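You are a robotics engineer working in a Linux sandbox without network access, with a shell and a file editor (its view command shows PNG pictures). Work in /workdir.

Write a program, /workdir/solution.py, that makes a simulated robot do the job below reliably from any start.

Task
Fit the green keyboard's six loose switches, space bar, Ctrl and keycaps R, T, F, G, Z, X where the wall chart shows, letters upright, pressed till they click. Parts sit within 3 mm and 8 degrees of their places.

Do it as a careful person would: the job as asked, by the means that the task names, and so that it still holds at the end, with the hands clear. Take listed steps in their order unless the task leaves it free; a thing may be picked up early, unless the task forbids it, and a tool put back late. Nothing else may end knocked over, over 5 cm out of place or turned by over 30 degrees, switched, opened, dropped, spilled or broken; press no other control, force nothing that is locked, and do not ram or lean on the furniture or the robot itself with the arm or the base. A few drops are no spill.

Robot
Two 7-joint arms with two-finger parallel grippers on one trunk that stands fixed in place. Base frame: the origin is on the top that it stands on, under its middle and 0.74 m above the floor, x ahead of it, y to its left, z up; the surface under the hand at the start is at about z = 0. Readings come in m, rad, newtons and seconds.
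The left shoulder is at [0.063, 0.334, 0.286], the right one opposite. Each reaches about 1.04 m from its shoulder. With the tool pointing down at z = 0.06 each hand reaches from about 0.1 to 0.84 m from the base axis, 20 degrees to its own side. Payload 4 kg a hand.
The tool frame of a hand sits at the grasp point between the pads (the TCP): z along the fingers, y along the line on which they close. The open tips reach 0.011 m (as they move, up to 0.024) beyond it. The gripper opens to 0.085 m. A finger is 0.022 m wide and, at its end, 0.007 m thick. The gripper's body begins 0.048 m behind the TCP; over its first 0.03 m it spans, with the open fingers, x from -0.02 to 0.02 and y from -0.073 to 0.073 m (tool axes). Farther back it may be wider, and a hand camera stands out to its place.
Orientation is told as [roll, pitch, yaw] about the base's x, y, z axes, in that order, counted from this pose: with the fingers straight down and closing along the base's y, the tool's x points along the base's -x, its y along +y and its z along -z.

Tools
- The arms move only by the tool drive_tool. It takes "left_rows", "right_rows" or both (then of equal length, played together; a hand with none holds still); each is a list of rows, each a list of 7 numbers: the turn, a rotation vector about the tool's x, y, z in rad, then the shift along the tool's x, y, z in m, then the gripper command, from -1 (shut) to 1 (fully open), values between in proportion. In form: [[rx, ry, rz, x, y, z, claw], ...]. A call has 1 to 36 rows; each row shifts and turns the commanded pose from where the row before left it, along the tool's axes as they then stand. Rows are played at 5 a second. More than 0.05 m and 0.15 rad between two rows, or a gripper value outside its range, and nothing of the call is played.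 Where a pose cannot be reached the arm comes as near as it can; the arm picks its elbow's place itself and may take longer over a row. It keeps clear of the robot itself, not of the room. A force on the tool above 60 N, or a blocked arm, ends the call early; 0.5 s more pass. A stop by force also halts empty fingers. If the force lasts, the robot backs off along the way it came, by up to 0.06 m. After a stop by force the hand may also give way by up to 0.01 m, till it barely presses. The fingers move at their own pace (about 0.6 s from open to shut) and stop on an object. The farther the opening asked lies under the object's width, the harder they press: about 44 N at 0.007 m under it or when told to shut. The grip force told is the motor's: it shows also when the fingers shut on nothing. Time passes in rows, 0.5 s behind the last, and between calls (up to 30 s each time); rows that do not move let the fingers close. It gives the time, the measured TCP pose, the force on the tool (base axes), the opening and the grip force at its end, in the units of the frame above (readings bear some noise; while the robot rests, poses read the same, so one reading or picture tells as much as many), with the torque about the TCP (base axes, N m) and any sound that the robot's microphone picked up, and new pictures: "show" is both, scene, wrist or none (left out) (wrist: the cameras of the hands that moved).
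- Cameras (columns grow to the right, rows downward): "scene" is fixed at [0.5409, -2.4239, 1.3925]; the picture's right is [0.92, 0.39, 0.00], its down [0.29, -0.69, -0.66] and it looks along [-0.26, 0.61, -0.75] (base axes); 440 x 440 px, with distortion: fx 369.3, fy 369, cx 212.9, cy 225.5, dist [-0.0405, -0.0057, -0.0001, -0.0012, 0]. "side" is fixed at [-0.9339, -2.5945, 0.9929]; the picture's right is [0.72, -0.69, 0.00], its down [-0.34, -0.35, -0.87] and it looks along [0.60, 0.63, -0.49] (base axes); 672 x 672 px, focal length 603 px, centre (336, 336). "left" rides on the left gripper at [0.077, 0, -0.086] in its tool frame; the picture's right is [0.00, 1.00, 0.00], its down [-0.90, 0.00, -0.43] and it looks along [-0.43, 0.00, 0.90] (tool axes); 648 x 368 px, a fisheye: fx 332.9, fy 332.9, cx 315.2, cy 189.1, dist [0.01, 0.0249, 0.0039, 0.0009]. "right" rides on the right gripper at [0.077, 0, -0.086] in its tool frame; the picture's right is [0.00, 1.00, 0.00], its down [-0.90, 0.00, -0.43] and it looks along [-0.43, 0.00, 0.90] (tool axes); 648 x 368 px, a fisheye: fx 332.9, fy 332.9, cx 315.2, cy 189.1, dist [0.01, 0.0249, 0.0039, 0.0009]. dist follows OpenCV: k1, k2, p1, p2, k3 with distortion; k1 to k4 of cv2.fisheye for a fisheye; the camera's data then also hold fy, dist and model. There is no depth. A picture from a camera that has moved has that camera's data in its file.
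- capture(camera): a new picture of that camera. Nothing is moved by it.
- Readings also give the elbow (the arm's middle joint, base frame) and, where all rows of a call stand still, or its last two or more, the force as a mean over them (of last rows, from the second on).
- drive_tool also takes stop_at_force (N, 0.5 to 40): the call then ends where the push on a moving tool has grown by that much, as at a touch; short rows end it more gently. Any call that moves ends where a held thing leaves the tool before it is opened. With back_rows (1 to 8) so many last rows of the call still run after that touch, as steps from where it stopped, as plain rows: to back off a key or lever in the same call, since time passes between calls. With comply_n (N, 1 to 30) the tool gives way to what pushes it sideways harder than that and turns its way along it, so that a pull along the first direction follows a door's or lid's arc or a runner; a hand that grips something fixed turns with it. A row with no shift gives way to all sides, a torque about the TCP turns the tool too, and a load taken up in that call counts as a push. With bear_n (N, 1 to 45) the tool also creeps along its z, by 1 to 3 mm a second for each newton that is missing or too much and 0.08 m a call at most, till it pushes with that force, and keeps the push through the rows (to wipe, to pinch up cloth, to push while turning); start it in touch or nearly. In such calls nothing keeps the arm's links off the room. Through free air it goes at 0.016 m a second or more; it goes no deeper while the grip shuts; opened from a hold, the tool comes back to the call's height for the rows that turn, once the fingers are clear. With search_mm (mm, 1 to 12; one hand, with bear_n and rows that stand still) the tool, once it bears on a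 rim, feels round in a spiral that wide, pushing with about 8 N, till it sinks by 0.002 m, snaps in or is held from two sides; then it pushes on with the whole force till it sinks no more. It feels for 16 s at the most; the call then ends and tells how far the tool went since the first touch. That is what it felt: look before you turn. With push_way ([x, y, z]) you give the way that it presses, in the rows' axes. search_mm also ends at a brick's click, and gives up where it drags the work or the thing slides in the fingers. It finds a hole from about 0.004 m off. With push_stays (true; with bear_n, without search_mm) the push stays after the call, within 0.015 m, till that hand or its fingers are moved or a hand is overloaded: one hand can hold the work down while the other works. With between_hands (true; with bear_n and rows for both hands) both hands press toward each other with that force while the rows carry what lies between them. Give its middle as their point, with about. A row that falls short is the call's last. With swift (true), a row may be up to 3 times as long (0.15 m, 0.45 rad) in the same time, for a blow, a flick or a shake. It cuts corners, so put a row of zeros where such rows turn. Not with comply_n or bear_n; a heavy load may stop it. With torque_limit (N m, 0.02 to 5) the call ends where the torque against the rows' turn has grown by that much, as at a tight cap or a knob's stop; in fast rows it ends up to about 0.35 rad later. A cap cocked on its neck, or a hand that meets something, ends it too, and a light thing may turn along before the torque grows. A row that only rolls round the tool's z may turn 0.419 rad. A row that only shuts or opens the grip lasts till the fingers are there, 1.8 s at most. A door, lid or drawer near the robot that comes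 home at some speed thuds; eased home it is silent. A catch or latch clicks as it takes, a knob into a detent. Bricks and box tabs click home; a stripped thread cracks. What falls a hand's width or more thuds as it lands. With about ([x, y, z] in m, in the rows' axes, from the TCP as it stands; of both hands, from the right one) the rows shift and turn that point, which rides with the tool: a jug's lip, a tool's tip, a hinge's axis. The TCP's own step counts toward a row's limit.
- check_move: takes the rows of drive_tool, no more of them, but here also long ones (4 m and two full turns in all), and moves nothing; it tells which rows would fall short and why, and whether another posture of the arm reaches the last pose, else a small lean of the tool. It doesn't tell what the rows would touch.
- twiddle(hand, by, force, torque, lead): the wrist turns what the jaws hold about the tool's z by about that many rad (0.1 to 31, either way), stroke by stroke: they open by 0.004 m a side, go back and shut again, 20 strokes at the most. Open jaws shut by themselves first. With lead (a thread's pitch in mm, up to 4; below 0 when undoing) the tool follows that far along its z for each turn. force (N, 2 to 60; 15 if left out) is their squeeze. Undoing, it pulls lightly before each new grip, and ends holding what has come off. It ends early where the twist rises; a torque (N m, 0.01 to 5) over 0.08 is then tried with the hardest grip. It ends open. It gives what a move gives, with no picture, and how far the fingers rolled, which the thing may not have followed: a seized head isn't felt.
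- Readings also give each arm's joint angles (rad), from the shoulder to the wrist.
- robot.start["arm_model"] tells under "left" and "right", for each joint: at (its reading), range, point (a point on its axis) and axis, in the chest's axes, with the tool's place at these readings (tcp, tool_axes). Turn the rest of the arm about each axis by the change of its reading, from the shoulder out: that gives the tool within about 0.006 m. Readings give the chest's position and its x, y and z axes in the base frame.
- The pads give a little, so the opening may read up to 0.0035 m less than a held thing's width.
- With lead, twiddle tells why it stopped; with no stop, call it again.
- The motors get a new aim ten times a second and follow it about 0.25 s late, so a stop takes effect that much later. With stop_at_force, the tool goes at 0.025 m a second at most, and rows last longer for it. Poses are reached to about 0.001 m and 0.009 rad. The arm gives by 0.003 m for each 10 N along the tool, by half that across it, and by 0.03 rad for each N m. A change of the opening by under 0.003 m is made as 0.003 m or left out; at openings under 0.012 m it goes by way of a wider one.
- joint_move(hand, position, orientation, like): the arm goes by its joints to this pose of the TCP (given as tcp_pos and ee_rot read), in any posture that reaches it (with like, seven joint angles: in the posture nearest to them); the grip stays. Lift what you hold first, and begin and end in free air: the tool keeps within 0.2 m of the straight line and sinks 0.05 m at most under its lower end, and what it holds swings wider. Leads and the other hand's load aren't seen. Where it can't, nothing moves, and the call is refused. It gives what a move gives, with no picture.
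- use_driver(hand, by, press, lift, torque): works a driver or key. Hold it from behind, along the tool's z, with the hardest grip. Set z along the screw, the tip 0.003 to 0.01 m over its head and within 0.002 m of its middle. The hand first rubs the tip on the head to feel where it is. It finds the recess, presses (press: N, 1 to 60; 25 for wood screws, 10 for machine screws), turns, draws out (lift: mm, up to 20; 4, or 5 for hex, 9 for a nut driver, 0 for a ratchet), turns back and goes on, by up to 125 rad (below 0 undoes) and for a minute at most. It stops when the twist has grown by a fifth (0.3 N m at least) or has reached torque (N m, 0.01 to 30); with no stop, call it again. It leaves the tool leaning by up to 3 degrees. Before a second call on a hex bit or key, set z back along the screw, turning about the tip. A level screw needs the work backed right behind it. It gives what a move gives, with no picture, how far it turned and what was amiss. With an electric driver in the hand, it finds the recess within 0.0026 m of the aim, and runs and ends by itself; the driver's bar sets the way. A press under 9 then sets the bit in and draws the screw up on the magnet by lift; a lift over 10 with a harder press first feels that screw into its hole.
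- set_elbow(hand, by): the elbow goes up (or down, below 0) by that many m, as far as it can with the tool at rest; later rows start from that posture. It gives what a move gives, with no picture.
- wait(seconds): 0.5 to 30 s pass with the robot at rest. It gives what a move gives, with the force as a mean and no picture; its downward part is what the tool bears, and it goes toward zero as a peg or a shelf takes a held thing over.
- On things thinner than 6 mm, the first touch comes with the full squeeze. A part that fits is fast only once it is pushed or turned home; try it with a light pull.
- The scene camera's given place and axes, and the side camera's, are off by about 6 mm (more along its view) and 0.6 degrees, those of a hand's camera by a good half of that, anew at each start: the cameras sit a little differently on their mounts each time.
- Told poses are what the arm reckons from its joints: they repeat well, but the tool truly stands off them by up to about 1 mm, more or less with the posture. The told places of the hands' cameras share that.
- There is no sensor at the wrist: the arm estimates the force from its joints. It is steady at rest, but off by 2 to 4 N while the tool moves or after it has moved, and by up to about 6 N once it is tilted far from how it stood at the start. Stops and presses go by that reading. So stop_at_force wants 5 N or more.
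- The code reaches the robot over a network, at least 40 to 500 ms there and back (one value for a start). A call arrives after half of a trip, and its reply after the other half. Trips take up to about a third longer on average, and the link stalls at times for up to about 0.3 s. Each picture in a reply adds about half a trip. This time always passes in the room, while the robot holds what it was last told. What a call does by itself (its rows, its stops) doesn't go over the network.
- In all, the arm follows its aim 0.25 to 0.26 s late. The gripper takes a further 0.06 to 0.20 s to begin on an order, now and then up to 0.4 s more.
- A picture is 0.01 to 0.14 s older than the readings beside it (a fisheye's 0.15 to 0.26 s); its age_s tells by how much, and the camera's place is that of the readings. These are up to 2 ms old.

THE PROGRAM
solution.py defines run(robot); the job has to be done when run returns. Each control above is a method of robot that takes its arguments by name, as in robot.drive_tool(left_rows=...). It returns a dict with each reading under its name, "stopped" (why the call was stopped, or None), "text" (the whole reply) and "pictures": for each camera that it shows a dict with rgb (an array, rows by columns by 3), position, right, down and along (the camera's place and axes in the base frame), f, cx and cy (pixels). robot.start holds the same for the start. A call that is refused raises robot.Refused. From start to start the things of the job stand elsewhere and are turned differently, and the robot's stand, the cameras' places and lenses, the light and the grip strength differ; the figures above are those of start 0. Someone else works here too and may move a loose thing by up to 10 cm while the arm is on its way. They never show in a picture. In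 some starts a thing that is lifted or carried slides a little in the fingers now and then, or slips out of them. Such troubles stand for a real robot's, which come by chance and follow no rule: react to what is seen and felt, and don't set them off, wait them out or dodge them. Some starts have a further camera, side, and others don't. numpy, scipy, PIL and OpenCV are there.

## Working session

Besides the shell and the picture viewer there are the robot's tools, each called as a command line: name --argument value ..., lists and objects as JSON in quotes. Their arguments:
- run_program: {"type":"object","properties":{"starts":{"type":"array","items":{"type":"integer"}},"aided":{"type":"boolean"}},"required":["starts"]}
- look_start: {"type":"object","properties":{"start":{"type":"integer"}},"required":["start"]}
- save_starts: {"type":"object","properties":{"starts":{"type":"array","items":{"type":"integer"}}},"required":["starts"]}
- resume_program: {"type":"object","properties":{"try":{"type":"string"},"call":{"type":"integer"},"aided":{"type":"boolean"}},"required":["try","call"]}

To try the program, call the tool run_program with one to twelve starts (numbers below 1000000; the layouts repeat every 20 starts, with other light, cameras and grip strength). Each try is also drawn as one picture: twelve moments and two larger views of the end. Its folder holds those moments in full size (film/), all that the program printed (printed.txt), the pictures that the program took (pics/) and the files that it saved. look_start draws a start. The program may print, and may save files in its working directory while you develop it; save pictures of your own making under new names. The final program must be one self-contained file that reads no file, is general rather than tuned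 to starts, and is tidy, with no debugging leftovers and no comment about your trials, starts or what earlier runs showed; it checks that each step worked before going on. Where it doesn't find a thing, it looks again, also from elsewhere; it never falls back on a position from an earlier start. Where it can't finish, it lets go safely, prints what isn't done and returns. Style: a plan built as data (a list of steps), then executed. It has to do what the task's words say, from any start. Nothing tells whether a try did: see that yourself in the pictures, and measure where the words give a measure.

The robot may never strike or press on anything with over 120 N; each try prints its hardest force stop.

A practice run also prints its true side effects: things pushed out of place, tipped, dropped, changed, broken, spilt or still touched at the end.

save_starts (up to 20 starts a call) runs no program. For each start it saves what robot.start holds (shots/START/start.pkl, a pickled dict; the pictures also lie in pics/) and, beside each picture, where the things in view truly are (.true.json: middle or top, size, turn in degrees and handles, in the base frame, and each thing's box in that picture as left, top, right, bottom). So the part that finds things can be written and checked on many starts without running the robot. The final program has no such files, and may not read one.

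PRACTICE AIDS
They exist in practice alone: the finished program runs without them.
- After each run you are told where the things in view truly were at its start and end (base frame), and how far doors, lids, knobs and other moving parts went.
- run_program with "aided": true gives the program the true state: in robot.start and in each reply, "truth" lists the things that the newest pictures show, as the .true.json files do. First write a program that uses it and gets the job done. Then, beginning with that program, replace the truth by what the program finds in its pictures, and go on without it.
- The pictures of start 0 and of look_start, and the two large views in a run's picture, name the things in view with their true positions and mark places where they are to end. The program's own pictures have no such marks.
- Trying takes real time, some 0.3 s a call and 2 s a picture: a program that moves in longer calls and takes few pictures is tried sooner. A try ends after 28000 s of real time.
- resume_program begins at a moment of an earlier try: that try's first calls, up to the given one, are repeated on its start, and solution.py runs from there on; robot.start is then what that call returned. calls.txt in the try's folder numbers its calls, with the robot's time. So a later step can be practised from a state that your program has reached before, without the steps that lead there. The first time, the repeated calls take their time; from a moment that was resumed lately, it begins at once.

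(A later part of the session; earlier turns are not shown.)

```bash
cd /workdir && cat src/a_core.py src/b_keyboard.py
```

```text
"""Fit the loose switches and keycaps to the keyboard as the wall chart shows.

The right hand does the work and its camera does the measuring; the left hand is
parked.  Lengths are in metres and angles in radians, in the robot's base frame.
"""
from dataclasses import dataclass, replace
from itertools import product

import cv2
import numpy as np
from scipy import ndimage
from scipy.optimize import least_squares
from scipy.spatial.transform import Rotation

MM = 0.001
UP = np.array([0.0, 0.0, 1.0])
DOWN = np.diag([-1.0, 1.0, -1.0])
TIP = 24 * MM                                # fingertips beyond the TCP, jaws nearly shut
WRIST = 0.334                                # from the wrist to the fingertips
SHOULDER = np.array([0.063, -0.334, 0.286])  # the right one
SAFE_HEIGHT = 50 * MM                        # of the fingertips; whatever they hold clears the keycaps
CAMERA_MOUNT = np.array([0.077, 0.0, -0.086])
CAMERA_AXES = Rotation.from_rotvec([0, -0.4445, 0]).as_matrix() @ np.array(
    [[0.0, -1.0, 0.0], [1.0, 0.0, 0.0], [0.0, 0.0, 1.0]])


class Trouble(Exception):
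    """A step did not work out."""


def spin(yaw):
    c, s = np.cos(yaw), np.sin(yaw)
    return np.array([[c, -s, 0.0], [s, c, 0.0], [0.0, 0.0, 1.0]])


def attitude(yaw=0.0, pitch=0.0, roll=0.0):
    """Tool axes for an orientation as the robot tells it."""
    return Rotation.from_euler("xyz", [roll, pitch, yaw]).as_matrix() @ DOWN


def full_turn(turn):
    """[yaw, lean, roll] of a turn that may be given as a yaw alone."""
    return np.array([turn, 0.0, 0.0] if np.isscalar(turn) else turn, float)


def wrap(angle, period=2 * np.pi):
    return (angle + period / 2) % period - period / 2


def at_height(point, z):
    return np.array([point[0], point[1], z])


def apart(a, b):
    """Distance of two points as seen from above."""
    return float(np.hypot(a[0] - b[0], a[1] - b[1]))


def bearing(point):
    """Direction of a point from the right shoulder."""
    return float(np.arctan2(*(point - SHOULDER)[1::-1]))


def wrist_allows(point, yaw):
    """Whether the right wrist has that yaw in its range at a point."""
    return -5.7 < yaw - bearing(point) < -0.3


def within_reach(tip, turn):
    """Whether the right arm can fold and twist far enough for a pose."""
    turn = full_turn(turn)
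    wrist = tip - WRIST * attitude(*turn)[:, 2]
    return np.linalg.norm(wrist - SHOULDER) > 0.258 and wrist_allows(wrist, turn[0])


# ---------------------------------------------------------------- pictures

class View:
    """A picture of a hand's fisheye camera, with the camera's pose."""

    GRIPPER = np.array([[262, 208], [364, 208], [398, 262], [470, 300], [535, 368],
                        [90, 368], [155, 300], [228, 262]], np.int32)

    def __init__(self, picture, mount_error=np.zeros(6)):
        self.picture = picture
        self.rgb = picture["rgb"].astype(np.float32)
        axes = np.column_stack([picture["right"], picture["down"], picture["along"]])
        self.told_axes = Rotation.from_matrix(axes).as_matrix()
        self.told_place = np.array(picture["position"])
        self.tool_axes = self.told_axes @ CAMERA_AXES.T
        self.tcp = self.told_place - self.tool_axes @ CAMERA_MOUNT
        self.tip = self.tcp + TIP * self.tool_axes[:, 2]
        self.yaw = np.arctan2(-self.tool_axes[0, 1], self.tool_axes[1, 1])
        self.free = np.zeros(self.rgb.shape[:2], np.uint8)
        self.free[3:-3, 3:-3] = 1
        cv2.fillPoly(self.free, [self.GRIPPER], 0)
        self.correct(mount_error)

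    def correct(self, mount_error):
        self.axes = self.told_axes @ Rotation.from_rotvec(mount_error[3:]).as_matrix()
        self.place = self.told_place + self.told_axes @ mount_error[:3]
        return self

    def project(self, points):
        pic, k = self.picture, self.picture["dist"]
        local = (points - self.place) @ self.axes
        radius = np.hypot(local[..., 0], local[..., 1]) + 1e-12
        angle = np.arctan2(radius, local[..., 2])
        a2 = angle * angle
        scale = angle * (1 + a2 * (k[0] + a2 * (k[1] + a2 * (k[2] + a2 * k[3])))) / radius
        return np.stack([pic["f"] * local[..., 0] * scale + pic["cx"],
                         pic["fy"] * local[..., 1] * scale + pic["cy"]], -1)

    def on_level(self, point, z):
        """The point at height z that is seen in line with the given one."""
        ray = point - self.place
        return self.place + ray * (z - self.place[2]) / ray[2]

    def sample(self, points):
        """Colours at a 2-D array of points."""
        pixels = self.project(points).astype(np.float32)
        return np.maximum(cv2.remap(self.rgb, pixels, None, cv2.INTER_CUBIC), 0)

    def shows(self, points):
        """Which points lie in the picture and clear of the gripper."""
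        pixels = np.rint(self.project(points)).astype(int)
        rows, columns = self.free.shape
        return self.free[np.clip(pixels[..., 1], 0, rows - 1),
                         np.clip(pixels[..., 0], 0, columns - 1)] > 0


def patch(centre, yaw, half_width, half_height, step):
    """Grid of points on a level plane; the yaw's direction is up in it."""
    across, along = (np.arange(-round(h / step), round(h / step) + 1) * step
                     for h in (half_width, half_height))
    axes = spin(yaw)
    return centre - across[None, :, None] * axes[:, 1] - along[:, None, None] * axes[:, 0]


# ---------------------------------------------------------------- motion

class Arm:
    """Moves one hand's fingertips to absolute poses: a point and [yaw, lean, roll]."""

    def __init__(self, robot, side):
        self.robot, self.side = robot, side
        self.mount_error = np.zeros(6)
        self.claw, self.turn = 1.0, np.zeros(3)
        self.heard = ""
        self.reply = robot.start
        self.offset, self.looks = np.zeros(3), 0      # from the told TCP to the camera's idea of it
        self.resync()

    def read(self, name):
        return np.array(self.reply[f"{self.side}_{name}"])

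    @property
    def axes(self):
        return attitude(*self.read("ee_rot")[::-1])

    @property
    def tip(self):
        """Where the fingertips are, in the frame of the camera's told poses."""
        return self.read("tcp_pos") + self.offset + TIP * self.axes[:, 2]

    @property
    def opening(self):
        return float(self.read("opening"))

    def resync(self):
        """Take the measured pose as the commanded one."""
        self.aim, self.trim = self.tip, np.zeros(3)
        self.turn = self.turn + wrap(self.read("ee_rot")[::-1] - self.turn)

    def row(self, start, end):
        before, after = attitude(*start[3:]), attitude(*end[3:])
        turn = Rotation.from_matrix(before.T @ after).as_rotvec()
        shift = before.T @ (end[:3] - start[:3] - TIP * (after - before)[:, 2])
        return [*map(float, turn), *map(float, shift), self.claw]

    def rows(self, tip, turn=None, step=0.04):
        """Rows that take the fingertips along a straight line; a turn may be a yaw alone."""
        start = np.array([*self.aim, *self.turn])
        self.aim, self.turn = tip + self.trim, self.turn if turn is None else full_turn(turn)
        way = np.array([*self.aim, *self.turn]) - start
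        count = int(np.ceil(max(np.linalg.norm(way[:3]) / step, np.linalg.norm(way[3:]) / 0.13, 1e-6)))
        return [self.row(start + way * k / count, start + way * (k + 1) / count) for k in range(count)]

    def play(self, rows, rest=1, **options):
        rows = rows + [[0.0] * 6 + [self.claw]] * rest
        for first in range(0, len(rows), 36):
            self.reply = self.robot.drive_tool(**{self.side + "_rows": rows[first:first + 36]},
                                               **(options if first + 36 >= len(rows) else {}))
            self.heard += " ".join(line for line in self.reply["text"].splitlines() if line.startswith("heard"))
            trace(self)
            if self.reply["stopped"] or "short" in self.reply["text"]:
                self.resync()
                raise Trouble(f"the {self.side} arm stopped: {self.reply['stopped'] or 'a pose is out of its reach'}")

    def move(self, tip, turn=None, step=0.04, rest=1):
        self.play(self.rows(tip, turn, step), rest)

    def set_jaws(self, width):
        """Ask for an opening; the next rows carry the order."""
        self.claw = float(np.clip(width / 0.0425 - 1, -1, 1))

    def jaws(self, width, rest=3):
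        self.set_jaws(width)
        self.play([], rest)

    def settle(self, tip, turn=None, tolerance=0.25 * MM, tries=4):
        """Move to a point in free air and take out what the joints' friction leaves."""
        self.move(tip, turn, step=0.01)
        for _ in range(tries):
            error = tip - self.tip
            if np.linalg.norm(error) < tolerance:
                break
            self.trim = np.clip(self.trim + 0.7 * error, -1.5 * MM, 1.5 * MM)
            self.move(tip)

    def lower_to(self, tip):
        """Creep down to a point without overshooting it; tells whether it is reached."""
        self.move(tip + 0.6 * MM * UP, step=1.5 * MM)
        for _ in range(5):
            short = self.tip[2] - tip[2]
            if short < 0.15 * MM:
                break
            self.move(self.aim - self.trim - min(short, 0.5 * MM) * UP)
        return self.tip[2] < tip[2] + 0.7 * MM

    def feel_down(self, lowest):
        """From rest in free air, go down in small steps until the fingertips stop following."""
        lag = self.tip[2] - self.aim[2]
        while self.tip[2] > lowest + 0.4 * MM:
            self.move(self.aim - self.trim - min(self.tip[2] - lowest, 1.8 * MM) * UP)
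            if self.tip[2] - self.aim[2] > lag + 1.6 * MM:
                return self.move(at_height(self.aim - self.trim, self.tip[2] - lag - self.trim[2] + 0.3 * MM))

    def squeeze(self):
        """Shut the jaws in small steps until they hold something; tells whether they do."""
        while self.opening > 9 * MM and not self.grips():
            self.jaws(self.opening - 3.5 * MM, 2)
        if self.grips():
            self.jaws(self.opening - 3 * MM, 2)
        return self.grips()

    def grips(self):
        """Whether the jaws are kept open by something between them."""
        return self.read("grip_force") > 8 and self.opening > (self.claw + 1) * 0.0425 + 0.8 * MM

    def travel(self, tip, turn, height=SAFE_HEIGHT):
        """Rows that go up, across at a safe height and down."""
        self.trim = np.zeros(3)
        rows = self.rows(at_height(self.aim, height), step=0.015) if self.aim[2] < height - MM else []
        rows += self.rows(at_height(tip, max(height, tip[2])), turn, 0.03)
        return rows + (self.rows(tip, step=0.015) if tip[2] < height else [])

    def look(self, rows=()):
        """Play rows that end in free air, and take a picture."""
        self.play(list(rows), 2, show="wrist")
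        view = View(self.reply["pictures"][self.side], self.mount_error)
        self.looks += 1
        change = (view.tcp - self.read("tcp_pos") - self.offset) / self.looks
        self.offset, self.aim = self.offset + change, self.aim + change
        if np.linalg.norm(self.aim - self.tip) > 2 * MM:
            note('off aim', mm(self.aim - self.tip), np.round(wrap(self.read("ee_rot")[::-1] - self.turn), 3))
            self.aim, self.trim = self.tip, np.zeros(3)
        return view


# ---------------------------------------------------------------- picture tools

def brightness(rgb):
    return np.log(rgb[..., 0] + 0.5 * rgb[..., 1] + 12)


def redness(rgb):
    return np.log(rgb[..., 0] + 10) - np.log(rgb[..., 1] + 10)


def contrast(values, seen, size, limit):
    """Values less their surroundings within `size` pixels; zero where unseen."""
    seen = seen.astype(np.float32)
    level = cv2.GaussianBlur(values * seen, (0, 0), size) / (cv2.GaussianBlur(seen, (0, 0), size) + 1e-6)
    return np.clip(values - level, -limit, limit) * seen


def mosaic(views, points, slant=1.3):
    """Colours at the points, each from the nearest view that sees it steeply enough."""
    rgb = np.zeros(points.shape, np.float32)
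    best = np.full(points.shape[:-1], slant)
    for view in views:
        rays = points - view.place
        steep = np.hypot(rays[..., 0], rays[..., 1]) / -rays[..., 2]
        better = (steep < best) & view.shows(points)
        rgb[better], best[better] = view.sample(points)[better], steep[better]
    return rgb, best < slant


def find_edges(view, points, normals, reach, feature):
    """Along each normal: the offset at which the feature rises most, and how steeply."""
    step, pad = 0.1 * MM, 8
    offsets = np.arange(-round(reach / step) - pad, round(reach / step) + pad + 1) * step
    line = points[:, None] + offsets[None, :, None] * normals[:, None]
    sideways = np.cross(normals, UP)[:, None] * 0.5 * MM
    profile = sum(feature(view.sample(line + k * sideways)) for k in (-1, 0, 1)) / 3
    rise = ndimage.gaussian_filter1d(profile, 3, axis=1, order=1)[:, pad - 1:1 - pad]
    peak, each = rise[:, 1:-1].argmax(1) + 1, np.arange(len(points))
    before, top, after = (rise[each, peak + k] for k in (-1, 0, 1))
    fraction = np.clip(0.5 * (before - after) / np.minimum(before - 2 * top + after, -1e-9), -1, 1)
    is_peak = (top >= before) & (top >= after) & (top > 0)
    return offsets[pad - 1:][peak] + step * fraction, np.where(is_peak, top, 0)


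def outline(half_length, half_width, per_side):
    """Points along the sides of a rectangle, and the outward normals there."""
    points, normals = [], []
    for normal in np.array([[1.0, 0, 0], [-1, 0, 0], [0, 1, 0], [0, -1, 0]]):
        out, span = (half_length, half_width) if normal[0] else (half_width, half_length)
        for s in np.linspace(-1, 1, per_side) * (span - 2.5 * MM):
            points.append(normal * out + s * np.cross(normal, UP))
            normals.append(normal)
    return np.array(points), np.array(normals)


def rigid_step(arms, normals, offsets, scale):
    """Small shift, turn and growth that move points by the offsets along their normals."""
    design = np.column_stack([normals[:, :2], np.cross(arms, normals)[:, 2], np.ones(len(arms))])
    prior = np.diag([0.01, 0.01, 1e-4, 0.5])
    fit = least_squares(lambda x: np.concatenate([design @ x - offsets, prior @ x]), np.zeros(4),
                        loss="cauchy", f_scale=scale, x_scale=[MM, MM, 0.02, MM])
    return fit.x, fit.fun[:len(arms)]


# ---------------------------------------------------------------- the keyboard

PITCH = 19.05 * MM
LAYOUT = ("Esc 1 2 3 4 5 6 7 8 9 0 - = Back:2 Home",
          "Tab:1.5 Q W E R T Y U I O P [ ] \\:1.5 PgUp",
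          "Caps:1.75 A S D F G H J K L ; ' Enter:2.25 PgDn",
          "Shift:2.25 Z X C V B N M , . / RShift:1.75 Up End",
          "Ctrl:1.25 Sys:1.25 Alt:1.25 Space:6.25 RAlt Fn RCtrl Left Down Right")


def key_places():
    """Each key's middle in the keyboard's frame: x away from the typist, y to the left."""
    places = {}
    for row, text in enumerate(LAYOUT):
        left = 8.0
        for name, _, width in (word.partition(":") for word in text.split()):
            width = float(width or 1)
            places[name] = np.array([2 - row, left - width / 2, 0]) * PITCH
            left -= width
    return places


KEYS = key_places()
SOCKET_HALF = 6.64 * MM
HOUSING_HALF = 6.45 * MM
RIM_INNER = np.array([2, 7.5]) * PITCH + 10.3 * MM
RIM_OUTER = RIM_INNER + 5.9 * MM
# Heights: of the plate over the table, and of the rest over the plate.
PLATE, RIM, HOUSING, STEM, CAP_TOP = 13.9 * MM, 5.9 * MM, 5.6 * MM, 9.2 * MM, 19.0 * MM


class Keyboard:
    """Where the keyboard is and what is fitted to it."""

    def __init__(self):
        self.centre, self.yaw = np.array([0.0, 0.0, PLATE]), 0.0
        self.sockets = {name for name, place in KEYS.items() if place[1] < -1.7 * PITCH}
        self.caps = set("QWEASD")

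    def to_base(self, points):
        return points @ spin(self.yaw).T + self.centre

    def to_own(self, points):
        return (points - self.centre) @ spin(self.yaw)

    def key(self, name, height=0.0):
        return self.to_base(KEYS[name] + height * UP)

    def covers(self, point, margin=0.0):
        return bool(np.all(np.abs(self.to_own(point)[:2]) < RIM_OUTER + margin))

    def bare_stems(self):
        return sorted(set(KEYS) - self.sockets - self.caps)

    def patterns(self, step):
        """Expected look at three heights: (height, feature, its limit, pattern)."""
        grid = patch(np.zeros(3), 0, RIM_OUTER[1] + 5 * MM, RIM_OUTER[0] + 5 * MM, step)[..., :2]

        def squares(names, half):
            return sum(np.all(np.abs(grid - KEYS[n][:2]) < half, -1) for n in names) * np.float32(1)

        rim = np.all(np.abs(grid) < RIM_OUTER, -1) & np.any(np.abs(grid) > RIM_INNER, -1)
        layers = ((0.0, brightness, 0.5, -squares(self.sockets, SOCKET_HALF)),
                  (RIM, brightness, 0.5, 0.7 * squares(set(KEYS) - self.sockets, HOUSING_HALF) - rim),
                  (STEM - MM, redness, 0.3, 3 * squares(self.bare_stems(), 2.2 * MM)))
        whole = np.ones(grid.shape[:2])
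        return [(height, feature, limit, contrast(pattern.astype(np.float32), whole, 6 * MM / step, 9))
                for height, feature, limit, pattern in layers]

    def match(self, views, middle, reach, yaws, step=1.25 * MM):
        """Best fit of the pattern around a point: (contrast, centre, yaw)."""
        layers = self.patterns(step)
        size = reach + float(np.hypot(*RIM_OUTER)) + 10 * MM
        images = []
        for height, feature, limit, _ in layers:
            rgb, seen = mosaic(views, patch(at_height(middle, self.centre[2] + height), 0, size, size, step))
            images.append(contrast(feature(rgb), seen, 6 * MM / step, limit))
        rows, columns = layers[0][3].shape
        spare, half = round(reach / step), len(seen) // 2
        best = (-np.inf,)
        for yaw in yaws:
            warp = cv2.getRotationMatrix2D((half, half), -np.degrees(yaw), 1)
            warp[:, 2] += np.array([columns // 2, rows // 2]) + spare - half
            turned = [cv2.warpAffine(image, warp, (columns + 2 * spare, rows + 2 * spare))
                      for image in images + [seen.astype(np.float32)]]
            score = sum(cv2.matchTemplate(image, layer[3], cv2.TM_CCORR)
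                        for image, layer in zip(turned, layers))
            _, top, _, (column, row) = cv2.minMaxLoc(score)
            if top > best[0]:
                shown = turned[-1][row:row + rows, column:column + columns]
                energy = sum((layer[3] ** 2 * shown).sum() for layer in layers)
                shift = spin(yaw) @ [(spare - row) * step, (spare - column) * step, 0]
                best = (top, top / (energy + 300), at_height(middle, self.centre[2]) + shift, yaw)
        return best[1:]

    def socket_edges(self, view, reach):
        """Rims of the empty sockets in a view: own points, own normals, offsets found."""
        ring, outward = outline(SOCKET_HALF, SOCKET_HALF, 3)
        points = np.concatenate([KEYS[name] + ring for name in sorted(self.sockets)])
        normals = np.tile(outward, (len(self.sockets), 1))
        placed = self.to_base(points)
        offsets, rise = find_edges(view, placed, normals @ spin(self.yaw).T, reach,
                                   lambda rgb: np.sqrt(rgb[..., 0] + 5))
        rays = placed - view.place
        good = view.shows(placed) & (rise > 0.04) & (np.hypot(*rays[:, :2].T) < -1.2 * rays[:, 2])
        return points[good], normals[good], offsets[good]

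    def stem_offsets(self, view, reach):
        """Red stems in a view, in the same form as socket_edges."""
        points, normals, offsets = [], [], []
        for name in self.bare_stems():
            middle = self.key(name, STEM - 1.5 * MM)
            grid = patch(middle, self.yaw, reach + 3 * MM, reach + 3 * MM, 0.3 * MM)
            if apart(middle, view.place) > view.place[2] - middle[2] or not view.shows(grid).all():
                continue
            red = redness(view.sample(grid))
            red = cv2.GaussianBlur(red - np.median(red), (0, 0), 1.5)
            if red.max() > 0.3:
                weight = np.maximum(red - 0.4 * red.max(), 0)
                found = (grid * weight[..., None]).sum((0, 1)) / weight.sum()
                points += [KEYS[name]] * 2
                normals += [[1.0, 0, 0], [0, 1.0, 0]]
                offsets += list(self.to_own(found)[:2] - KEYS[name][:2])
        return np.reshape(points, (-1, 3)), np.reshape(normals, (-1, 3)), np.array(offsets)

    def refine(self, view, marks, reaches=(4 * MM, 2 * MM, 1.2 * MM)):
        """Fit the pose to socket_edges or stem_offsets; tells whether enough of them agree."""
        for reach in reaches:
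            points, normals, offsets = marks(view, reach)
            if len(points) < 12:
                return False
            (dx, dy, turn, _), misfit = rigid_step(points, normals, offsets, reach / 6)
            self.centre = self.to_base(np.array([dx, dy, 0]))
            self.yaw += turn
        return bool(np.mean(np.abs(misfit) < 0.6 * MM) > 0.6)


def calibrate(views, keyboard):
    """Find how the camera sits on its mount from views of the sockets, whose height is known.

    Also sets the keyboard's pose.
    """
    def measure(view, reach):
        points, normals, offsets = keyboard.socket_edges(view, reach)
        found = keyboard.to_base(points + offsets[:, None] * normals)
        pixels = view.project(found)
        along = view.project(found + np.cross(normals, UP) @ spin(keyboard.yaw).T * 1e-4) - pixels
        return points, pixels, along[:, ::-1] * [1, -1] / np.linalg.norm(along, axis=1)[:, None]

    def misfit(x):
        keyboard.centre, keyboard.yaw = at_height(x[6:8], keyboard.centre[2]), x[8]
        return np.concatenate([((view.correct(x[:6]).project(keyboard.to_base(points)) - pixels) * across).sum(1)
                               for view, (points, pixels, across) in zip(views, marks)])

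    x = np.array([*np.zeros(6), *keyboard.centre[:2], keyboard.yaw])
    marks = []
    for view in views:
        _, keyboard.centre, keyboard.yaw = keyboard.match([view], x[6:8], 20 * MM, x[8] + np.arange(-2, 3) * 0.02)
        keyboard.refine(view, keyboard.socket_edges)
        marks.append(measure(view, 1.5 * MM))
    for _ in range(3):
        x = least_squares(misfit, x, loss="cauchy", f_scale=0.5, x_scale=MM).x
        left = misfit(x)
        marks = [measure(view, 1.0 * MM) for view in views]
    if len(left) < 60 * len(views) or np.median(np.abs(left)) > 0.5:
        raise Trouble("the camera's views of the sockets do not agree")
    return x[:6]
```

```bash
cd /workdir && cat src/c_parts.py src/d_chart.py src/e_grasps.py
```

```text
# ---------------------------------------------------------------- loose parts

def arc(x, y, rx, ry, start, end):
    angles = np.radians(np.linspace(start, end, 16))
    return list(zip(x + rx * np.cos(angles), y + ry * np.sin(angles)))


# Strokes of the legends in mm from the middle of a keycap's top: to the right, upward.
LEGENDS = {
    "R": [[(-2.3, -2.1), (-2.3, 4.1), *arc(0.6, 2.55, 1.6, 1.55, 90, -90), (-2.3, 1.0)],
          [(0.3, 1.0), (2.3, -2.1)]],
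    "T": [[(-2.9, 4.4), (2.7, 4.4)], [(-0.1, 4.4), (-0.1, -2.3)]],
    "F": [[(-2.0, -2.2), (-2.0, 4.3), (2.3, 4.3)], [(-2.0, 0.9), (2.1, 0.9)]],
    "G": [[*arc(-0.5, 1.15, 2.5, 2.6, 35, 325), (1.9, 0.9), (-0.2, 0.9)]],
    "Z": [[(-2.6, 4.3), (2.1, 4.3), (-2.7, -2.0), (2.3, -2.0)]],
    "X": [[(-2.3, 4.4), (2.3, -2.0)], [(2.1, 4.4), (-2.5, -2.0)]],
    "Ctrl": [arc(-3.5, 0.1, 1.9, 2.2, 40, 320), [(0.0, 2.0), (0.0, -2.1), (0.9, -2.1)],
             [(-0.7, 1.0), (0.9, 1.0)], [(2.2, -2.2), (2.2, 1.0), (3.6, 1.0)], [(5.0, 2.7), (5.0, -2.2)]],
}
LETTERS = "RTFGZX"
COLOURS = ("red", "brown")
SWITCH_COUNT = 6
TRAY_FLOOR = 4 * MM
LETTER_SCORE = 0.82


@dataclass(frozen=True)
class Shape:
    """A part's body: half sizes (away from the typist, along the row) at its top and its foot."""
    top: tuple
    foot: tuple
    depth: float                             # from top to foot
    height: float                            # from top to what it stands on
    grip: tuple = ()                         # least and most that the fingers reach down its side


SWITCH = Shape((HOUSING_HALF, HOUSING_HALF), (HOUSING_HALF, HOUSING_HALF), 4.2 * MM, 10.8 * MM, (2.6 * MM, 2.9 * MM))
KEYCAP = Shape((6.4 * MM, 6.4 * MM), (8.15 * MM, 8.15 * MM), 9.6 * MM, 9.6 * MM, (3.2 * MM, 4.2 * MM))
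SHAPES = {**dict.fromkeys(COLOURS, SWITCH), **dict.fromkeys(LETTERS, KEYCAP),
          "Ctrl": replace(KEYCAP, top=(6.4 * MM, 8.8 * MM), foot=(8.15 * MM, 10.55 * MM), grip=(3 * MM, 6 * MM)),
          "Space": replace(KEYCAP, top=(6.4 * MM, 56.4 * MM), foot=(8.15 * MM, 58.15 * MM), grip=(3 * MM, 6 * MM)),
          "tray": Shape((39.2 * MM, 57 * MM), (36.2 * MM, 54 * MM), 18 * MM, 18 * MM)}


@dataclass
class Part:
    """A part as seen: the middle of its top, and the way that its legend's top points."""
    kind: str
    top: np.ndarray
    yaw: float
    score: float = 1.0


def is_sure(part):
    return part.score >= {"Ctrl": 0.66, "Space": 0.5, "red": 0.5, "brown": 0.5}.get(part.kind, LETTER_SCORE)


def blueness(rgb):
    return np.log(rgb[..., 2] + 6) - np.log(rgb[..., 0] + 6)


def greenness(rgb):
    return -redness(rgb)


def paleness(rgb):
    return np.sqrt(0.5 * rgb[..., 1] + rgb[..., 2] + 4)


def unit_rows(rows):
    rows = rows - rows.mean(-1, keepdims=True)
    return rows / (np.linalg.norm(rows, axis=-1, keepdims=True) + 1e-9)


class Face:
    """The pattern on a part's top, to be matched at any place and turn."""

    STEP = 0.4 * MM
    YAWS = np.radians(np.arange(-180, 180, 6))

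    def __init__(self, kind):
        size = 201                           # the drawing has ten pixels to the mm
        drawing = np.zeros((size, size), np.float32)
        if kind in LEGENDS:
            for stroke in LEGENDS[kind]:
                cv2.polylines(drawing, [np.int32(np.rint(np.array(stroke) * [10, -10])) + 100], False, 1, 11)
            drawing *= 1 if kind == "Ctrl" else -1
            self.radius = 6.8 * MM if kind == "Ctrl" else 6 * MM
        else:
            drawing[36:165, 36:165] = 1
            cv2.circle(drawing, (100, 100), 20, 0.4, -1)
            self.radius = 9 * MM
        drawing = cv2.GaussianBlur(drawing, (0, 0), 4)
        grid = patch(np.zeros(3), 0, self.radius, self.radius, self.STEP)
        self.disc = np.linalg.norm(grid, axis=-1) <= self.radius
        self.points = grid[self.disc]

        def look(yaw):
            own = self.points @ spin(yaw)
            return ndimage.map_coordinates(drawing, 100 - own[:, :2].T / (0.1 * MM), order=1)

        self.upright = unit_rows(look(0))
        self.turned = unit_rows(np.array([look(yaw) for yaw in self.YAWS])).astype(np.float32)

    def search(self, view, point, reach, around=0.0, within=np.pi):
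        """Best match near a point: (score, middle, yaw)."""
        grid = patch(point, 0, self.radius + reach, self.radius + reach, self.STEP)
        windows = np.lib.stride_tricks.sliding_window_view(paleness(view.sample(grid)), self.disc.shape)
        allowed = np.abs(wrap(self.YAWS - around)) <= within
        scores = unit_rows(windows[:, :, self.disc]) @ self.turned[allowed].T
        row, column, turn = np.unravel_index(scores.argmax(), scores.shape)
        half = len(self.disc) // 2
        return float(scores.max()), grid[row + half, column + half], self.YAWS[allowed][turn]

    def polish(self, view, point, yaw):
        def misfit(x):
            points = point + [x[0] * MM, x[1] * MM, 0] + self.points @ spin(yaw + 0.2 * x[2]).T
            return unit_rows(paleness(view.sample(points[None]))[0].astype(float)) - self.upright

        def slopes(x):
            return np.column_stack([(misfit(x + d) - misfit(x - d)) / 0.3 for d in 0.15 * np.eye(3)])

        fit = least_squares(misfit, np.zeros(3), slopes, bounds=(-1, 1), max_nfev=8)
        return 1 - fit.cost, point + [fit.x[0] * MM, fit.x[1] * MM, 0], yaw + 0.2 * fit.x[2]


FACES = {kind: Face(kind) for kind in (*LEGENDS, "switch")}


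def stem_tint(view, top):
    """How much redder the mark on a pale top is than the top, and how much darker in red."""
    around = np.median(view.sample(patch(top, 0, 5 * MM, 5 * MM, 0.5 * MM)), axis=(0, 1))
    mark = view.sample(patch(top + 2.5 * MM * UP, 0, 2.4 * MM, 2.4 * MM, 0.3 * MM)).reshape(-1, 3)
    change = np.log(mark + 4) - np.log(around + 4)
    tint = change[:, 0] - change[:, 1]
    reddest = tint >= np.percentile(tint, 80)
    return float(tint[reddest].mean()), float(-change[reddest, 0].mean())


def identify(view, point, faces, reach=3 * MM, around=0.0, within=np.pi):
    """The part whose top matches best near a point."""
    found = {face: FACES[face].search(view, point, reach, around, within) for face in faces}
    kind = max(found, key=lambda face: found[face][0])
    score, top, yaw = FACES[kind].polish(view, *found[kind][1:])
    if kind == "switch":
        tint, darkening = stem_tint(view, top)
        kind = "red" if tint - darkening > 0.35 else "brown"
        score *= tint > 0.25 and -0.4 < darkening / tint < 2.6
    return Part(kind, top, float(yaw), float(score))


def fit_outline(view, part, feature, reaches, sides=(0, 1, 2, 3)):
    """Fit a part's pose to its silhouette; its score becomes the share of edge that agrees."""
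    shape = SHAPES[part.kind]
    upper, outward = outline(*shape.top, 9)
    lower = outline(*shape.foot, 9)[0] - shape.depth * UP
    chosen = np.isin(np.arange(len(upper)) // 9, sides)
    top, yaw, score = part.top, part.yaw, 0.0
    for reach in reaches:
        eye = (view.place - top) @ spin(yaw)
        out = [((ring - eye) * outward).sum(1) / (eye[2] - ring[:, 2]) for ring in (upper, lower)]
        ring = np.where((out[0] > out[1])[:, None], upper, lower)
        points, normals = ring @ spin(yaw).T + top, outward @ spin(yaw).T
        offsets, rise = find_edges(view, points, -normals, reach, feature)
        good = chosen & (rise > 0.15 * rise[chosen].max())
        good &= view.shows(points) | (part.kind != 'tray')
        if good.sum() < 6:
            return Part(part.kind, top, yaw, 0.0)
        (dx, dy, turn, _), misfit = rigid_step(ring[good], outward[good], -offsets[good], 0.2 * MM)
        top, yaw = top + spin(yaw) @ [dx, dy, 0], yaw + turn
        score = np.sum(np.abs(misfit) < 0.6 * MM) / chosen.sum()
    return Part(part.kind, top, yaw, float(score))


def table_patch(view, z, step):
    """What a view shows of a level plane around it: points, colours, where seen."""
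    height = view.place[2] - z
    middle = at_height(view.place + 0.4 * height * view.axes[:, 2], z)
    points = patch(middle, 0, 1.1 * height, 1.1 * height, step)
    return (points, *mosaic([view], points, 1.2))


def table_tints(views):
    """The table's colour, as the medians of blueness and greenness."""
    rgb = np.concatenate([view.rgb[view.free > 0] for view in views])
    return float(np.median(blueness(rgb))), float(np.median(greenness(rgb)))


def is_table(rgb, tints):
    return (blueness(rgb) < tints[0] + 0.2) & (np.abs(greenness(rgb) - tints[1]) < 0.25)


def outlines(mask, points):
    """The least rectangle around each blob of a mask: middle, yaw (across it), width and length."""
    for contour in cv2.findContours(mask, cv2.RETR_EXTERNAL, cv2.CHAIN_APPROX_NONE)[0]:
        middle, size, angle = cv2.minAreaRect(np.float32(points[contour[:, 0, 1], contour[:, 0, 0], :2] / MM))
        yaw = np.radians(angle) + (np.pi / 2 if size[0] > size[1] else 0)
        yield np.multiply(middle, MM), yaw, min(size) * MM, max(size) * MM


def spot_small_parts(view, z, wanted, tints):
    """Switches and letter keycaps (pale tops with a dark mark) at the wanted points of a plane."""
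    step = 0.7 * MM
    points, rgb, seen = table_patch(view, z, step)
    light = np.log(0.5 * rgb[..., 1] + rgb[..., 2] + 10)
    ring = np.hypot(*np.mgrid[-8:9, -8:9]) * step
    ring = ((ring > 4.2 * MM) & (ring < 5.6 * MM)).astype(np.float32)
    ring /= ring.sum()
    mark = cv2.filter2D(light, -1, ring) - cv2.GaussianBlur(light, (0, 0), 2 * MM / step)
    pale = cv2.filter2D(blueness(rgb), -1, ring) - tints[0]
    inside = cv2.erode(seen.astype(np.uint8), np.ones((17, 17), np.uint8)) > 0
    peaks = inside & (mark == ndimage.maximum_filter(mark, 11)) & (mark > 0.17) & (pale > 0.2) & (pale < 0.9)
    parts = []
    for point in filter(wanted, points[peaks]):
        part = identify(view, point, LETTERS, 2.4 * MM)
        if part.score < LETTER_SCORE:
            part = identify(view, point, ["switch"])
        if is_sure(part):
            parts.append(part)
    return parts


def spot_green_parts(view, z, keyboard, tints):
    """The space bar and the Ctrl keycap, by their colour and size."""
    step = 0.7 * MM
    points, rgb, seen = table_patch(view, z - 3 * MM, step)
    green = cv2.GaussianBlur(greenness(rgb), (0, 0), 1.5) > tints[1] + 0.3
    green &= seen & np.any(np.abs(keyboard.to_own(points)[..., :2]) > RIM_OUTER + 4 * MM, -1)
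    green = cv2.morphologyEx(green.astype(np.uint8), cv2.MORPH_CLOSE, np.ones((5, 5), np.uint8))
    green = cv2.morphologyEx(green, cv2.MORPH_OPEN, np.ones((5, 5), np.uint8))
    parts = []
    for middle, yaw, width, length in outlines(green, points):
        top = at_height(middle, z)
        if 11 < width / MM < 28 and 104 < length / MM < 130:
            parts.append(fit_outline(view, Part("Space", top, yaw), greenness, (4 * MM, 2 * MM, 1.5 * MM)))
        elif 11 < width / MM < 28 and 16 < length / MM < 32:
            parts.append(identify(view, top, ["Ctrl"], 4 * MM))
    return [part for part in parts if is_sure(part)]


def find_tray(view, point):
    """The tray that a point lies in, by its rim against the table; None if there is none."""
    step, shape = 1.0 * MM, SHAPES["tray"]
    half = np.array(shape.top)
    beyond = (np.abs(patch(np.zeros(3), 0, half[1] + 4 * MM, half[0] + 4 * MM, step)[..., :2]) - half).max(-1)
    ring = np.float32(np.where(np.abs(beyond) < 3.5 * MM, -np.sign(beyond.round(6)), 0))
    best = (-np.inf,)
    for yaw in np.radians(np.arange(-90, 90, 3)):
        points = patch(at_height(point, shape.height), yaw, 2 * half[1], 2 * half[0], step)
        rgb, seen = mosaic([view], points)
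        image = contrast(blueness(rgb), seen, 5, 0.12)
        _, score, _, (column, row) = cv2.minMaxLoc(cv2.matchTemplate(image, ring, cv2.TM_CCORR))
        if score > best[0]:
            best = (score, points[row + len(ring) // 2, column + ring.shape[1] // 2], yaw)
    tray = fit_outline(view, Part("tray", *best[1:]), blueness, (2.5 * MM, 1.5 * MM))
    rim, outward = (values @ spin(tray.yaw).T for values in outline(*half, 15))
    inside, outside = (tray.top + rim + side * 2.5 * MM * outward for side in (-1, 1))
    seen = view.shows(inside) & view.shows(outside)
    inside, outside = (blueness(view.sample(points[None]))[0][seen] for points in (inside, outside))
    return tray if seen.mean() > 0.5 and np.mean(inside > outside + 0.08) > 0.8 else None


def bare_spots(views, points, radius, tints):
    """Those points of a level grid that have nothing but the table within a radius."""
    rgb, seen = mosaic(views, points)
    bare = seen & is_table(cv2.GaussianBlur(rgb, (0, 0), 1), tints)
    room = cv2.distanceTransform(np.pad(np.uint8(bare), 1), cv2.DIST_L2, 5)[1:-1, 1:-1]
    return points[room * apart(points[0, 0], points[0, 1]) > radius]


def lump_on_table(view, point, tints):
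    """The thing on the bare table that is nearest to a point: its outline, and the way to its pale side."""
    points = patch(at_height(point, 6 * MM), 0, 65 * MM, 65 * MM, 0.5 * MM)
    rgb, seen = mosaic([view], points)
    rgb = cv2.GaussianBlur(rgb, (0, 0), 1.5)
    dark = brightness(rgb) < np.median(brightness(rgb[seen])) - 0.8
    odd = seen & (~is_table(rgb, tints) | dark & (blueness(rgb) > tints[0]))
    odd = cv2.morphologyEx(np.uint8(odd), cv2.MORPH_CLOSE, np.ones((7, 7), np.uint8))
    odd = cv2.morphologyEx(odd, cv2.MORPH_OPEN, np.ones((5, 5), np.uint8))
    lumps = [lump for lump in outlines(odd, points) if lump[2] > 7 * MM and apart(lump[0], point) < 0.04]
    if not lumps:
        raise Trouble("the part is not on the table where it was put")
    middle, yaw, width, length = min(lumps, key=lambda lump: apart(lump[0], point))
    inside = (odd > 0) & (np.linalg.norm(points[..., :2] - middle, axis=-1) < length)
    pale = paleness(rgb[inside])
    way = (pale - pale.mean()) @ points[inside]
    return at_height(middle, 6 * MM), yaw, length - width, np.arctan2(way[1], way[0])


def changed_spots(before, after):
    """Where two views from one pose differ by something of a part's size: (middle, yaw, area) for each."""
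    step = 0.7 * MM
    points, old, seen = table_patch(before, 15 * MM, step)
    new, seen_again = mosaic([after], points, 1.2)
    seen = cv2.erode(np.uint8(seen & seen_again), np.ones((5, 5), np.uint8)) > 0
    lighter, bluer, greener = (cv2.GaussianBlur(feature(new) - feature(old), (0, 0), 1.2)
                               for feature in (brightness, blueness, greenness))
    lighter, bluer, greener = (values - np.median(values[seen]) for values in (lighter, bluer, greener))
    solid = seen & ((np.abs(bluer) > 0.2) | (np.abs(greener) > 0.2))
    mask = cv2.morphologyEx(np.uint8(solid | seen & (np.abs(lighter) > 0.25)), cv2.MORPH_CLOSE, np.ones((5, 5), np.uint8))
    mask = cv2.morphologyEx(mask, cv2.MORPH_OPEN, np.ones((9, 9), np.uint8))
    return [(at_height(middle, 15 * MM), yaw, width * length) for middle, yaw, width, length in outlines(mask, points)
            if width < 40 * MM]


# ---------------------------------------------------------------- the wall chart

SWATCHES = {"red": (-3.17, 7.5), "brown": (-4.1, 7.5)}      # the legend, in key widths


def read_chart(view, sockets):
    """The colour of switch for each socket that the chart marks, or None if it is not made out."""
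    step = 1.5 * MM
    up, left = np.mgrid[0.25:-0.25:-step, 0.45:-0.45:-step]
    wall = view.place + np.stack([np.full_like(up, 0.45), left, up], -1)
    rgb, seen = cv2.GaussianBlur(view.sample(wall), (0, 0), 0.6), view.shows(wall)
    green = seen & (redness(rgb) < np.median(redness(rgb[seen])) - 0.35)
    for contour in cv2.findContours(np.uint8(green), cv2.RETR_EXTERNAL, cv2.CHAIN_APPROX_NONE)[0]:
        middle, size, angle = cv2.minAreaRect(contour)
        if min(size) > 6 and 5 < max(size) / min(size) < 9:
            marks = chart_marks(rgb * seen[..., None], middle, max(size) / 6, wrap(angle, 90), sockets)
            if marks:
                return marks
    return None


def chart_marks(rgb, space_bar, rough_unit, degrees, sockets):
    """The sockets drawn in a colour of the legend, given the space bar's place in the drawing."""
    def square(place, unit, half):
        spread = np.mgrid[-half:half:11j, -half:half:11j].reshape(2, -1).T
        own = (np.asarray(place)[:2] - KEYS["Space"][:2] / PITCH + spread)[:, ::-1] * -unit
        pixels = np.float32(own @ spin(np.radians(degrees))[:2, :2].T + space_bar)
        return cv2.remap(rgb, pixels[None], None, cv2.INTER_LINEAR)[0]

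    def tints(place, unit, half):
        """Redness and blueness over a key, against the paper around it."""
        key, around = square(place, unit, half), square(place, unit, 1.0)
        paper = np.median(around[np.argsort(around[:, 2])[-40:]], axis=0)
        return np.column_stack([hue(key) - hue(paper) for hue in (redness, blueness)])

    def strengths(unit):
        places = [KEYS[name] / PITCH for name in (*LETTERS, "Ctrl")] + list(SWATCHES.values())
        return [np.linalg.norm(tints(place, unit, 0.45), axis=1).mean() for place in places]

    def colour(place, half):
        """How strong the colour is, and its hue as an angle."""
        values = tints(place, unit, half)
        red, blue = np.median(values[np.argsort(values[:, 0])[-40:]], axis=0)
        return red, np.arctan2(red, -blue)

    unit = max(rough_unit * np.linspace(0.93, 1.07, 29), key=lambda unit: sum(strengths(unit)))
    legend = {name: colour(place, 0.25)[1] for name, place in SWATCHES.items()}
    found = {name: colour(KEYS[name] / PITCH, 0.35) for name in sockets}
    ranked = sorted(found, key=found.get, reverse=True)
    if min(strengths(unit)) < 0.25 or found[ranked[SWITCH_COUNT - 1]][0] < found[ranked[SWITCH_COUNT]][0] + 0.06:
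        return None
    return {name: min(legend, key=lambda kind: abs(legend[kind] - found[name][1]))
            for name in KEYS if name in ranked[:SWITCH_COUNT]}


# ---------------------------------------------------------------- grasps

PAD_HALF = 11 * MM
# A finger's underside: how far out from the pad's face, how far up from the tip.
FINGER = np.array([(0, 0), (3.6, 0), (7.3, 0), (7.3, 3), (7.3, 6), (10, 6), (13, 6), (13, 12)]) * MM
JAW_PLAY = 1.8 * MM
CAGE_DEPTH = 1.8 * MM
LEANS = (-0.45, 0.85)                        # most that the hand leans near the table; the first is on the camera's side


@dataclass
class Box:
    """Something that the fingers have to keep clear of."""
    top: np.ndarray
    yaw: float
    half: tuple

    def clearance(self, points):
        own = (points - self.top) @ spin(self.yaw)
        return np.maximum((np.abs(own[..., :2]) - self.half).max(-1), own[..., 2] + 0.7 * MM)

    def covers(self, points):
        return np.all(np.abs((points - self.top) @ spin(self.yaw))[..., :2] < np.add(self.half, MM), -1)


def part_box(part):
    stem = (STEM - HOUSING) * UP if part.kind in COLOURS else 0
    return [Box(part.top, part.yaw, SHAPES[part.kind].foot), Box(part.top + stem, part.yaw, (2 * MM, 2 * MM))]


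def tray_boxes(tray):
    """A tray's floor and its four walls."""
    length, width = SHAPES["tray"].foot
    wall = 2 * MM
    return [Box(at_height(tray.top, TRAY_FLOOR), tray.yaw, (length, width))] + [
        Box(tray.top + spin(tray.yaw) @ np.multiply(side, shift), tray.yaw, half) for side in (-1, 1)
        for shift, half in (([length + wall, 0, 0], (wall, width + 2 * wall)),
                            ([0, width + wall, 0], (length + 2 * wall, wall)))]


def keyboard_boxes(keyboard, point):
    """The keyboard's plate and rim, and what is fitted to it near a point."""
    def box(place, height, half):
        return Box(keyboard.to_base(at_height(place, height)), keyboard.yaw, half)

    middle, half = (RIM_OUTER + RIM_INNER) / 2, (RIM_OUTER - RIM_INNER) / 2
    boxes = [box((0, 0), 0, RIM_OUTER)]
    for side in (-1, 1):
        boxes += [box((side * middle[0], 0), RIM, (half[0], RIM_OUTER[1])),
                  box((0, side * middle[1]), RIM, (RIM_OUTER[0], half[1]))]
    for name in set(KEYS) - keyboard.sockets:
        if name in keyboard.caps:
            boxes.append(box(KEYS[name], CAP_TOP, SHAPES.get(name, KEYCAP).foot))
        elif apart(keyboard.key(name), point) < 0.06:
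            boxes += [box(KEYS[name], HOUSING, SWITCH.foot), box(KEYS[name], STEM, (2 * MM, 2 * MM))]
    return boxes


def ground(points, boxes):
    """Height of the highest box under each point; 0 is the table."""
    return np.max([np.where(box.covers(points), box.top[2], 0) for box in boxes] + [0 * points[..., 2]], axis=0)


@dataclass
class Grasp:
    tip: np.ndarray
    turn: np.ndarray
    top: np.ndarray                          # of the part
    width: float                             # of the part between the jaws
    opening: float                           # on the way in

    def clearance(self, boxes):
        own = np.array([[x, side * (self.opening / 2 + out), -up] for x in np.linspace(-PAD_HALF, PAD_HALF, 11)
                        for side in (-1, 1) for out, up in FINGER])
        points = self.tip + own @ attitude(*self.turn).T
        return min((box.clearance(points).min() for box in boxes), default=1.0)


def width_across(part, yaw):
    """The part's width between jaws at a yaw that is square to it."""
    return 2 * SHAPES[part.kind].foot[int(abs(np.cos(yaw - part.yaw)) > 0.7)]


def rolled_grasp(part, yaw, roll, depth, offset):
    """A grasp from above with the higher finger `depth` down the part's side."""
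    width, axes = width_across(part, yaw), attitude(yaw, 0, roll)
    rise = width * abs(np.sin(roll))
    slant = (depth + rise) * np.tan(roll)
    tip = part.top + axes @ [offset, -slant / 2, depth + rise / 2]
    opening = width * np.cos(roll) + abs(slant) + 2 * JAW_PLAY
    return Grasp(tip, np.array([yaw, 0, roll]), part.top, width, opening)


def plan_grasp(part, yaws, boxes, square):
    """The poses of the way in, the last being the one to squeeze at; early yaws are preferred.

    A part too near a wall is first caged by its top edges and drawn clear, turning to the yaw `square`.
    """
    shallowest, deepest = SHAPES[part.kind].grip
    turn = wrap(square - part.yaw, np.pi / 2)

    def room(grasp):
        return min(grasp.clearance(boxes), 1.2 * MM) / MM

    options = []
    for (order, yaw), offset in product(enumerate(yaws), np.array([0, 2.5, -2.5, 5, -5]) * MM):
        cost = 1.5 * order + 0.15 * abs(offset) / MM
        for depth in (shallowest, deepest):
            grasp = rolled_grasp(part, yaw, 0.0, depth, offset)
            options.append((4 * room(grasp) + 0.8 * depth / MM - cost, [grasp]))
        for side in (-1, 1):
            entry = max((rolled_grasp(part, yaw, side * roll, CAGE_DEPTH, offset) for roll in (0, 0.07, 0.12, 0.17)),
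                        key=room)
            for way in np.arange(4, 13, 2) * MM:
                moved = replace(part, top=part.top - side * way * spin(yaw + turn)[:, 1], yaw=part.yaw + turn)
                grasp = rolled_grasp(moved, yaw + turn, 0.0, deepest, offset)
                merit = 2 * room(entry) + 2 * min(room(entry), 0) + 2 * room(grasp) + 2 * min(room(grasp), 0)
                options.append((merit + 0.8 * deepest / MM - cost - 2.5 - 0.05 * way / MM, [entry, grasp]))
    return max(options, key=lambda option: option[0])[1]


def leaned_tip(point, yaw, lean):
    """Where the fingertips go to take a part off the table with the hand leaning about the closing line."""
    side = np.sign(lean)
    corner = at_height(point, 1.8 * MM) + side * 4 * MM * spin(yaw)[:, 0]
    return corner + side * PAD_HALF * attitude(yaw, lean)[:, 0]


def plan_fetch(part):
    """The least leaning grasp that the arm can reach on a part near its shoulder."""
    quarters = (1, 3) if part.kind == "Space" else range(4)
    yaws = [wrap(part.yaw + quarter * np.pi / 2) - turns for quarter in quarters for turns in (0, 2 * np.pi)]
    for lean, yaw in product(sorted(np.linspace(*LEANS, 28), key=abs), yaws):
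        tip, turn, width = leaned_tip(part.top, yaw, lean), np.array([yaw, lean, 0]), width_across(part, yaw)
        if 0.1 < abs(lean) and within_reach(tip, turn):
            return Grasp(tip, turn, part.top, width, width + 12 * MM)
    raise Trouble(f"the {part.kind} is out of reach")


def plan_salvage(part, boxes, yaws):
    """A wide grasp from above on a part that lies anyhow, as deep as its surroundings allow."""
    width = 2 * SHAPES[part.kind].foot[0]
    options = []
    for (yaw, cost), spare, offset in product(yaws, np.array([8, 12, 18]) * MM, np.arange(-9, 10, 3) * MM):
        middle, half = part.top + offset * spin(yaw)[:, 0], (width + spare) / 2
        swept = patch(middle, yaw, half + FINGER[:, 0].max(), PAD_HALF, MM)
        out = np.abs((swept - middle) @ spin(yaw)[:, 1])
        under = ground(swept, boxes) - np.where(out > half + 7.3 * MM, 6 * MM, 0)
        lowest = under[out > width / 2 - 2 * MM].max() + 1.2 * MM
        merit = min(part.top[2] - lowest, 7 * MM) + 0.2 * spare - 0.25 * abs(offset) - cost
        if within_reach(middle, yaw):
            options.append((merit, Grasp(at_height(middle, lowest), full_turn(yaw), part.top, width, width + spare)))
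    if not options:
        raise Trouble(f"the {part.kind} is out of reach")
    return max(options, key=lambda option: option[0])[1]
```

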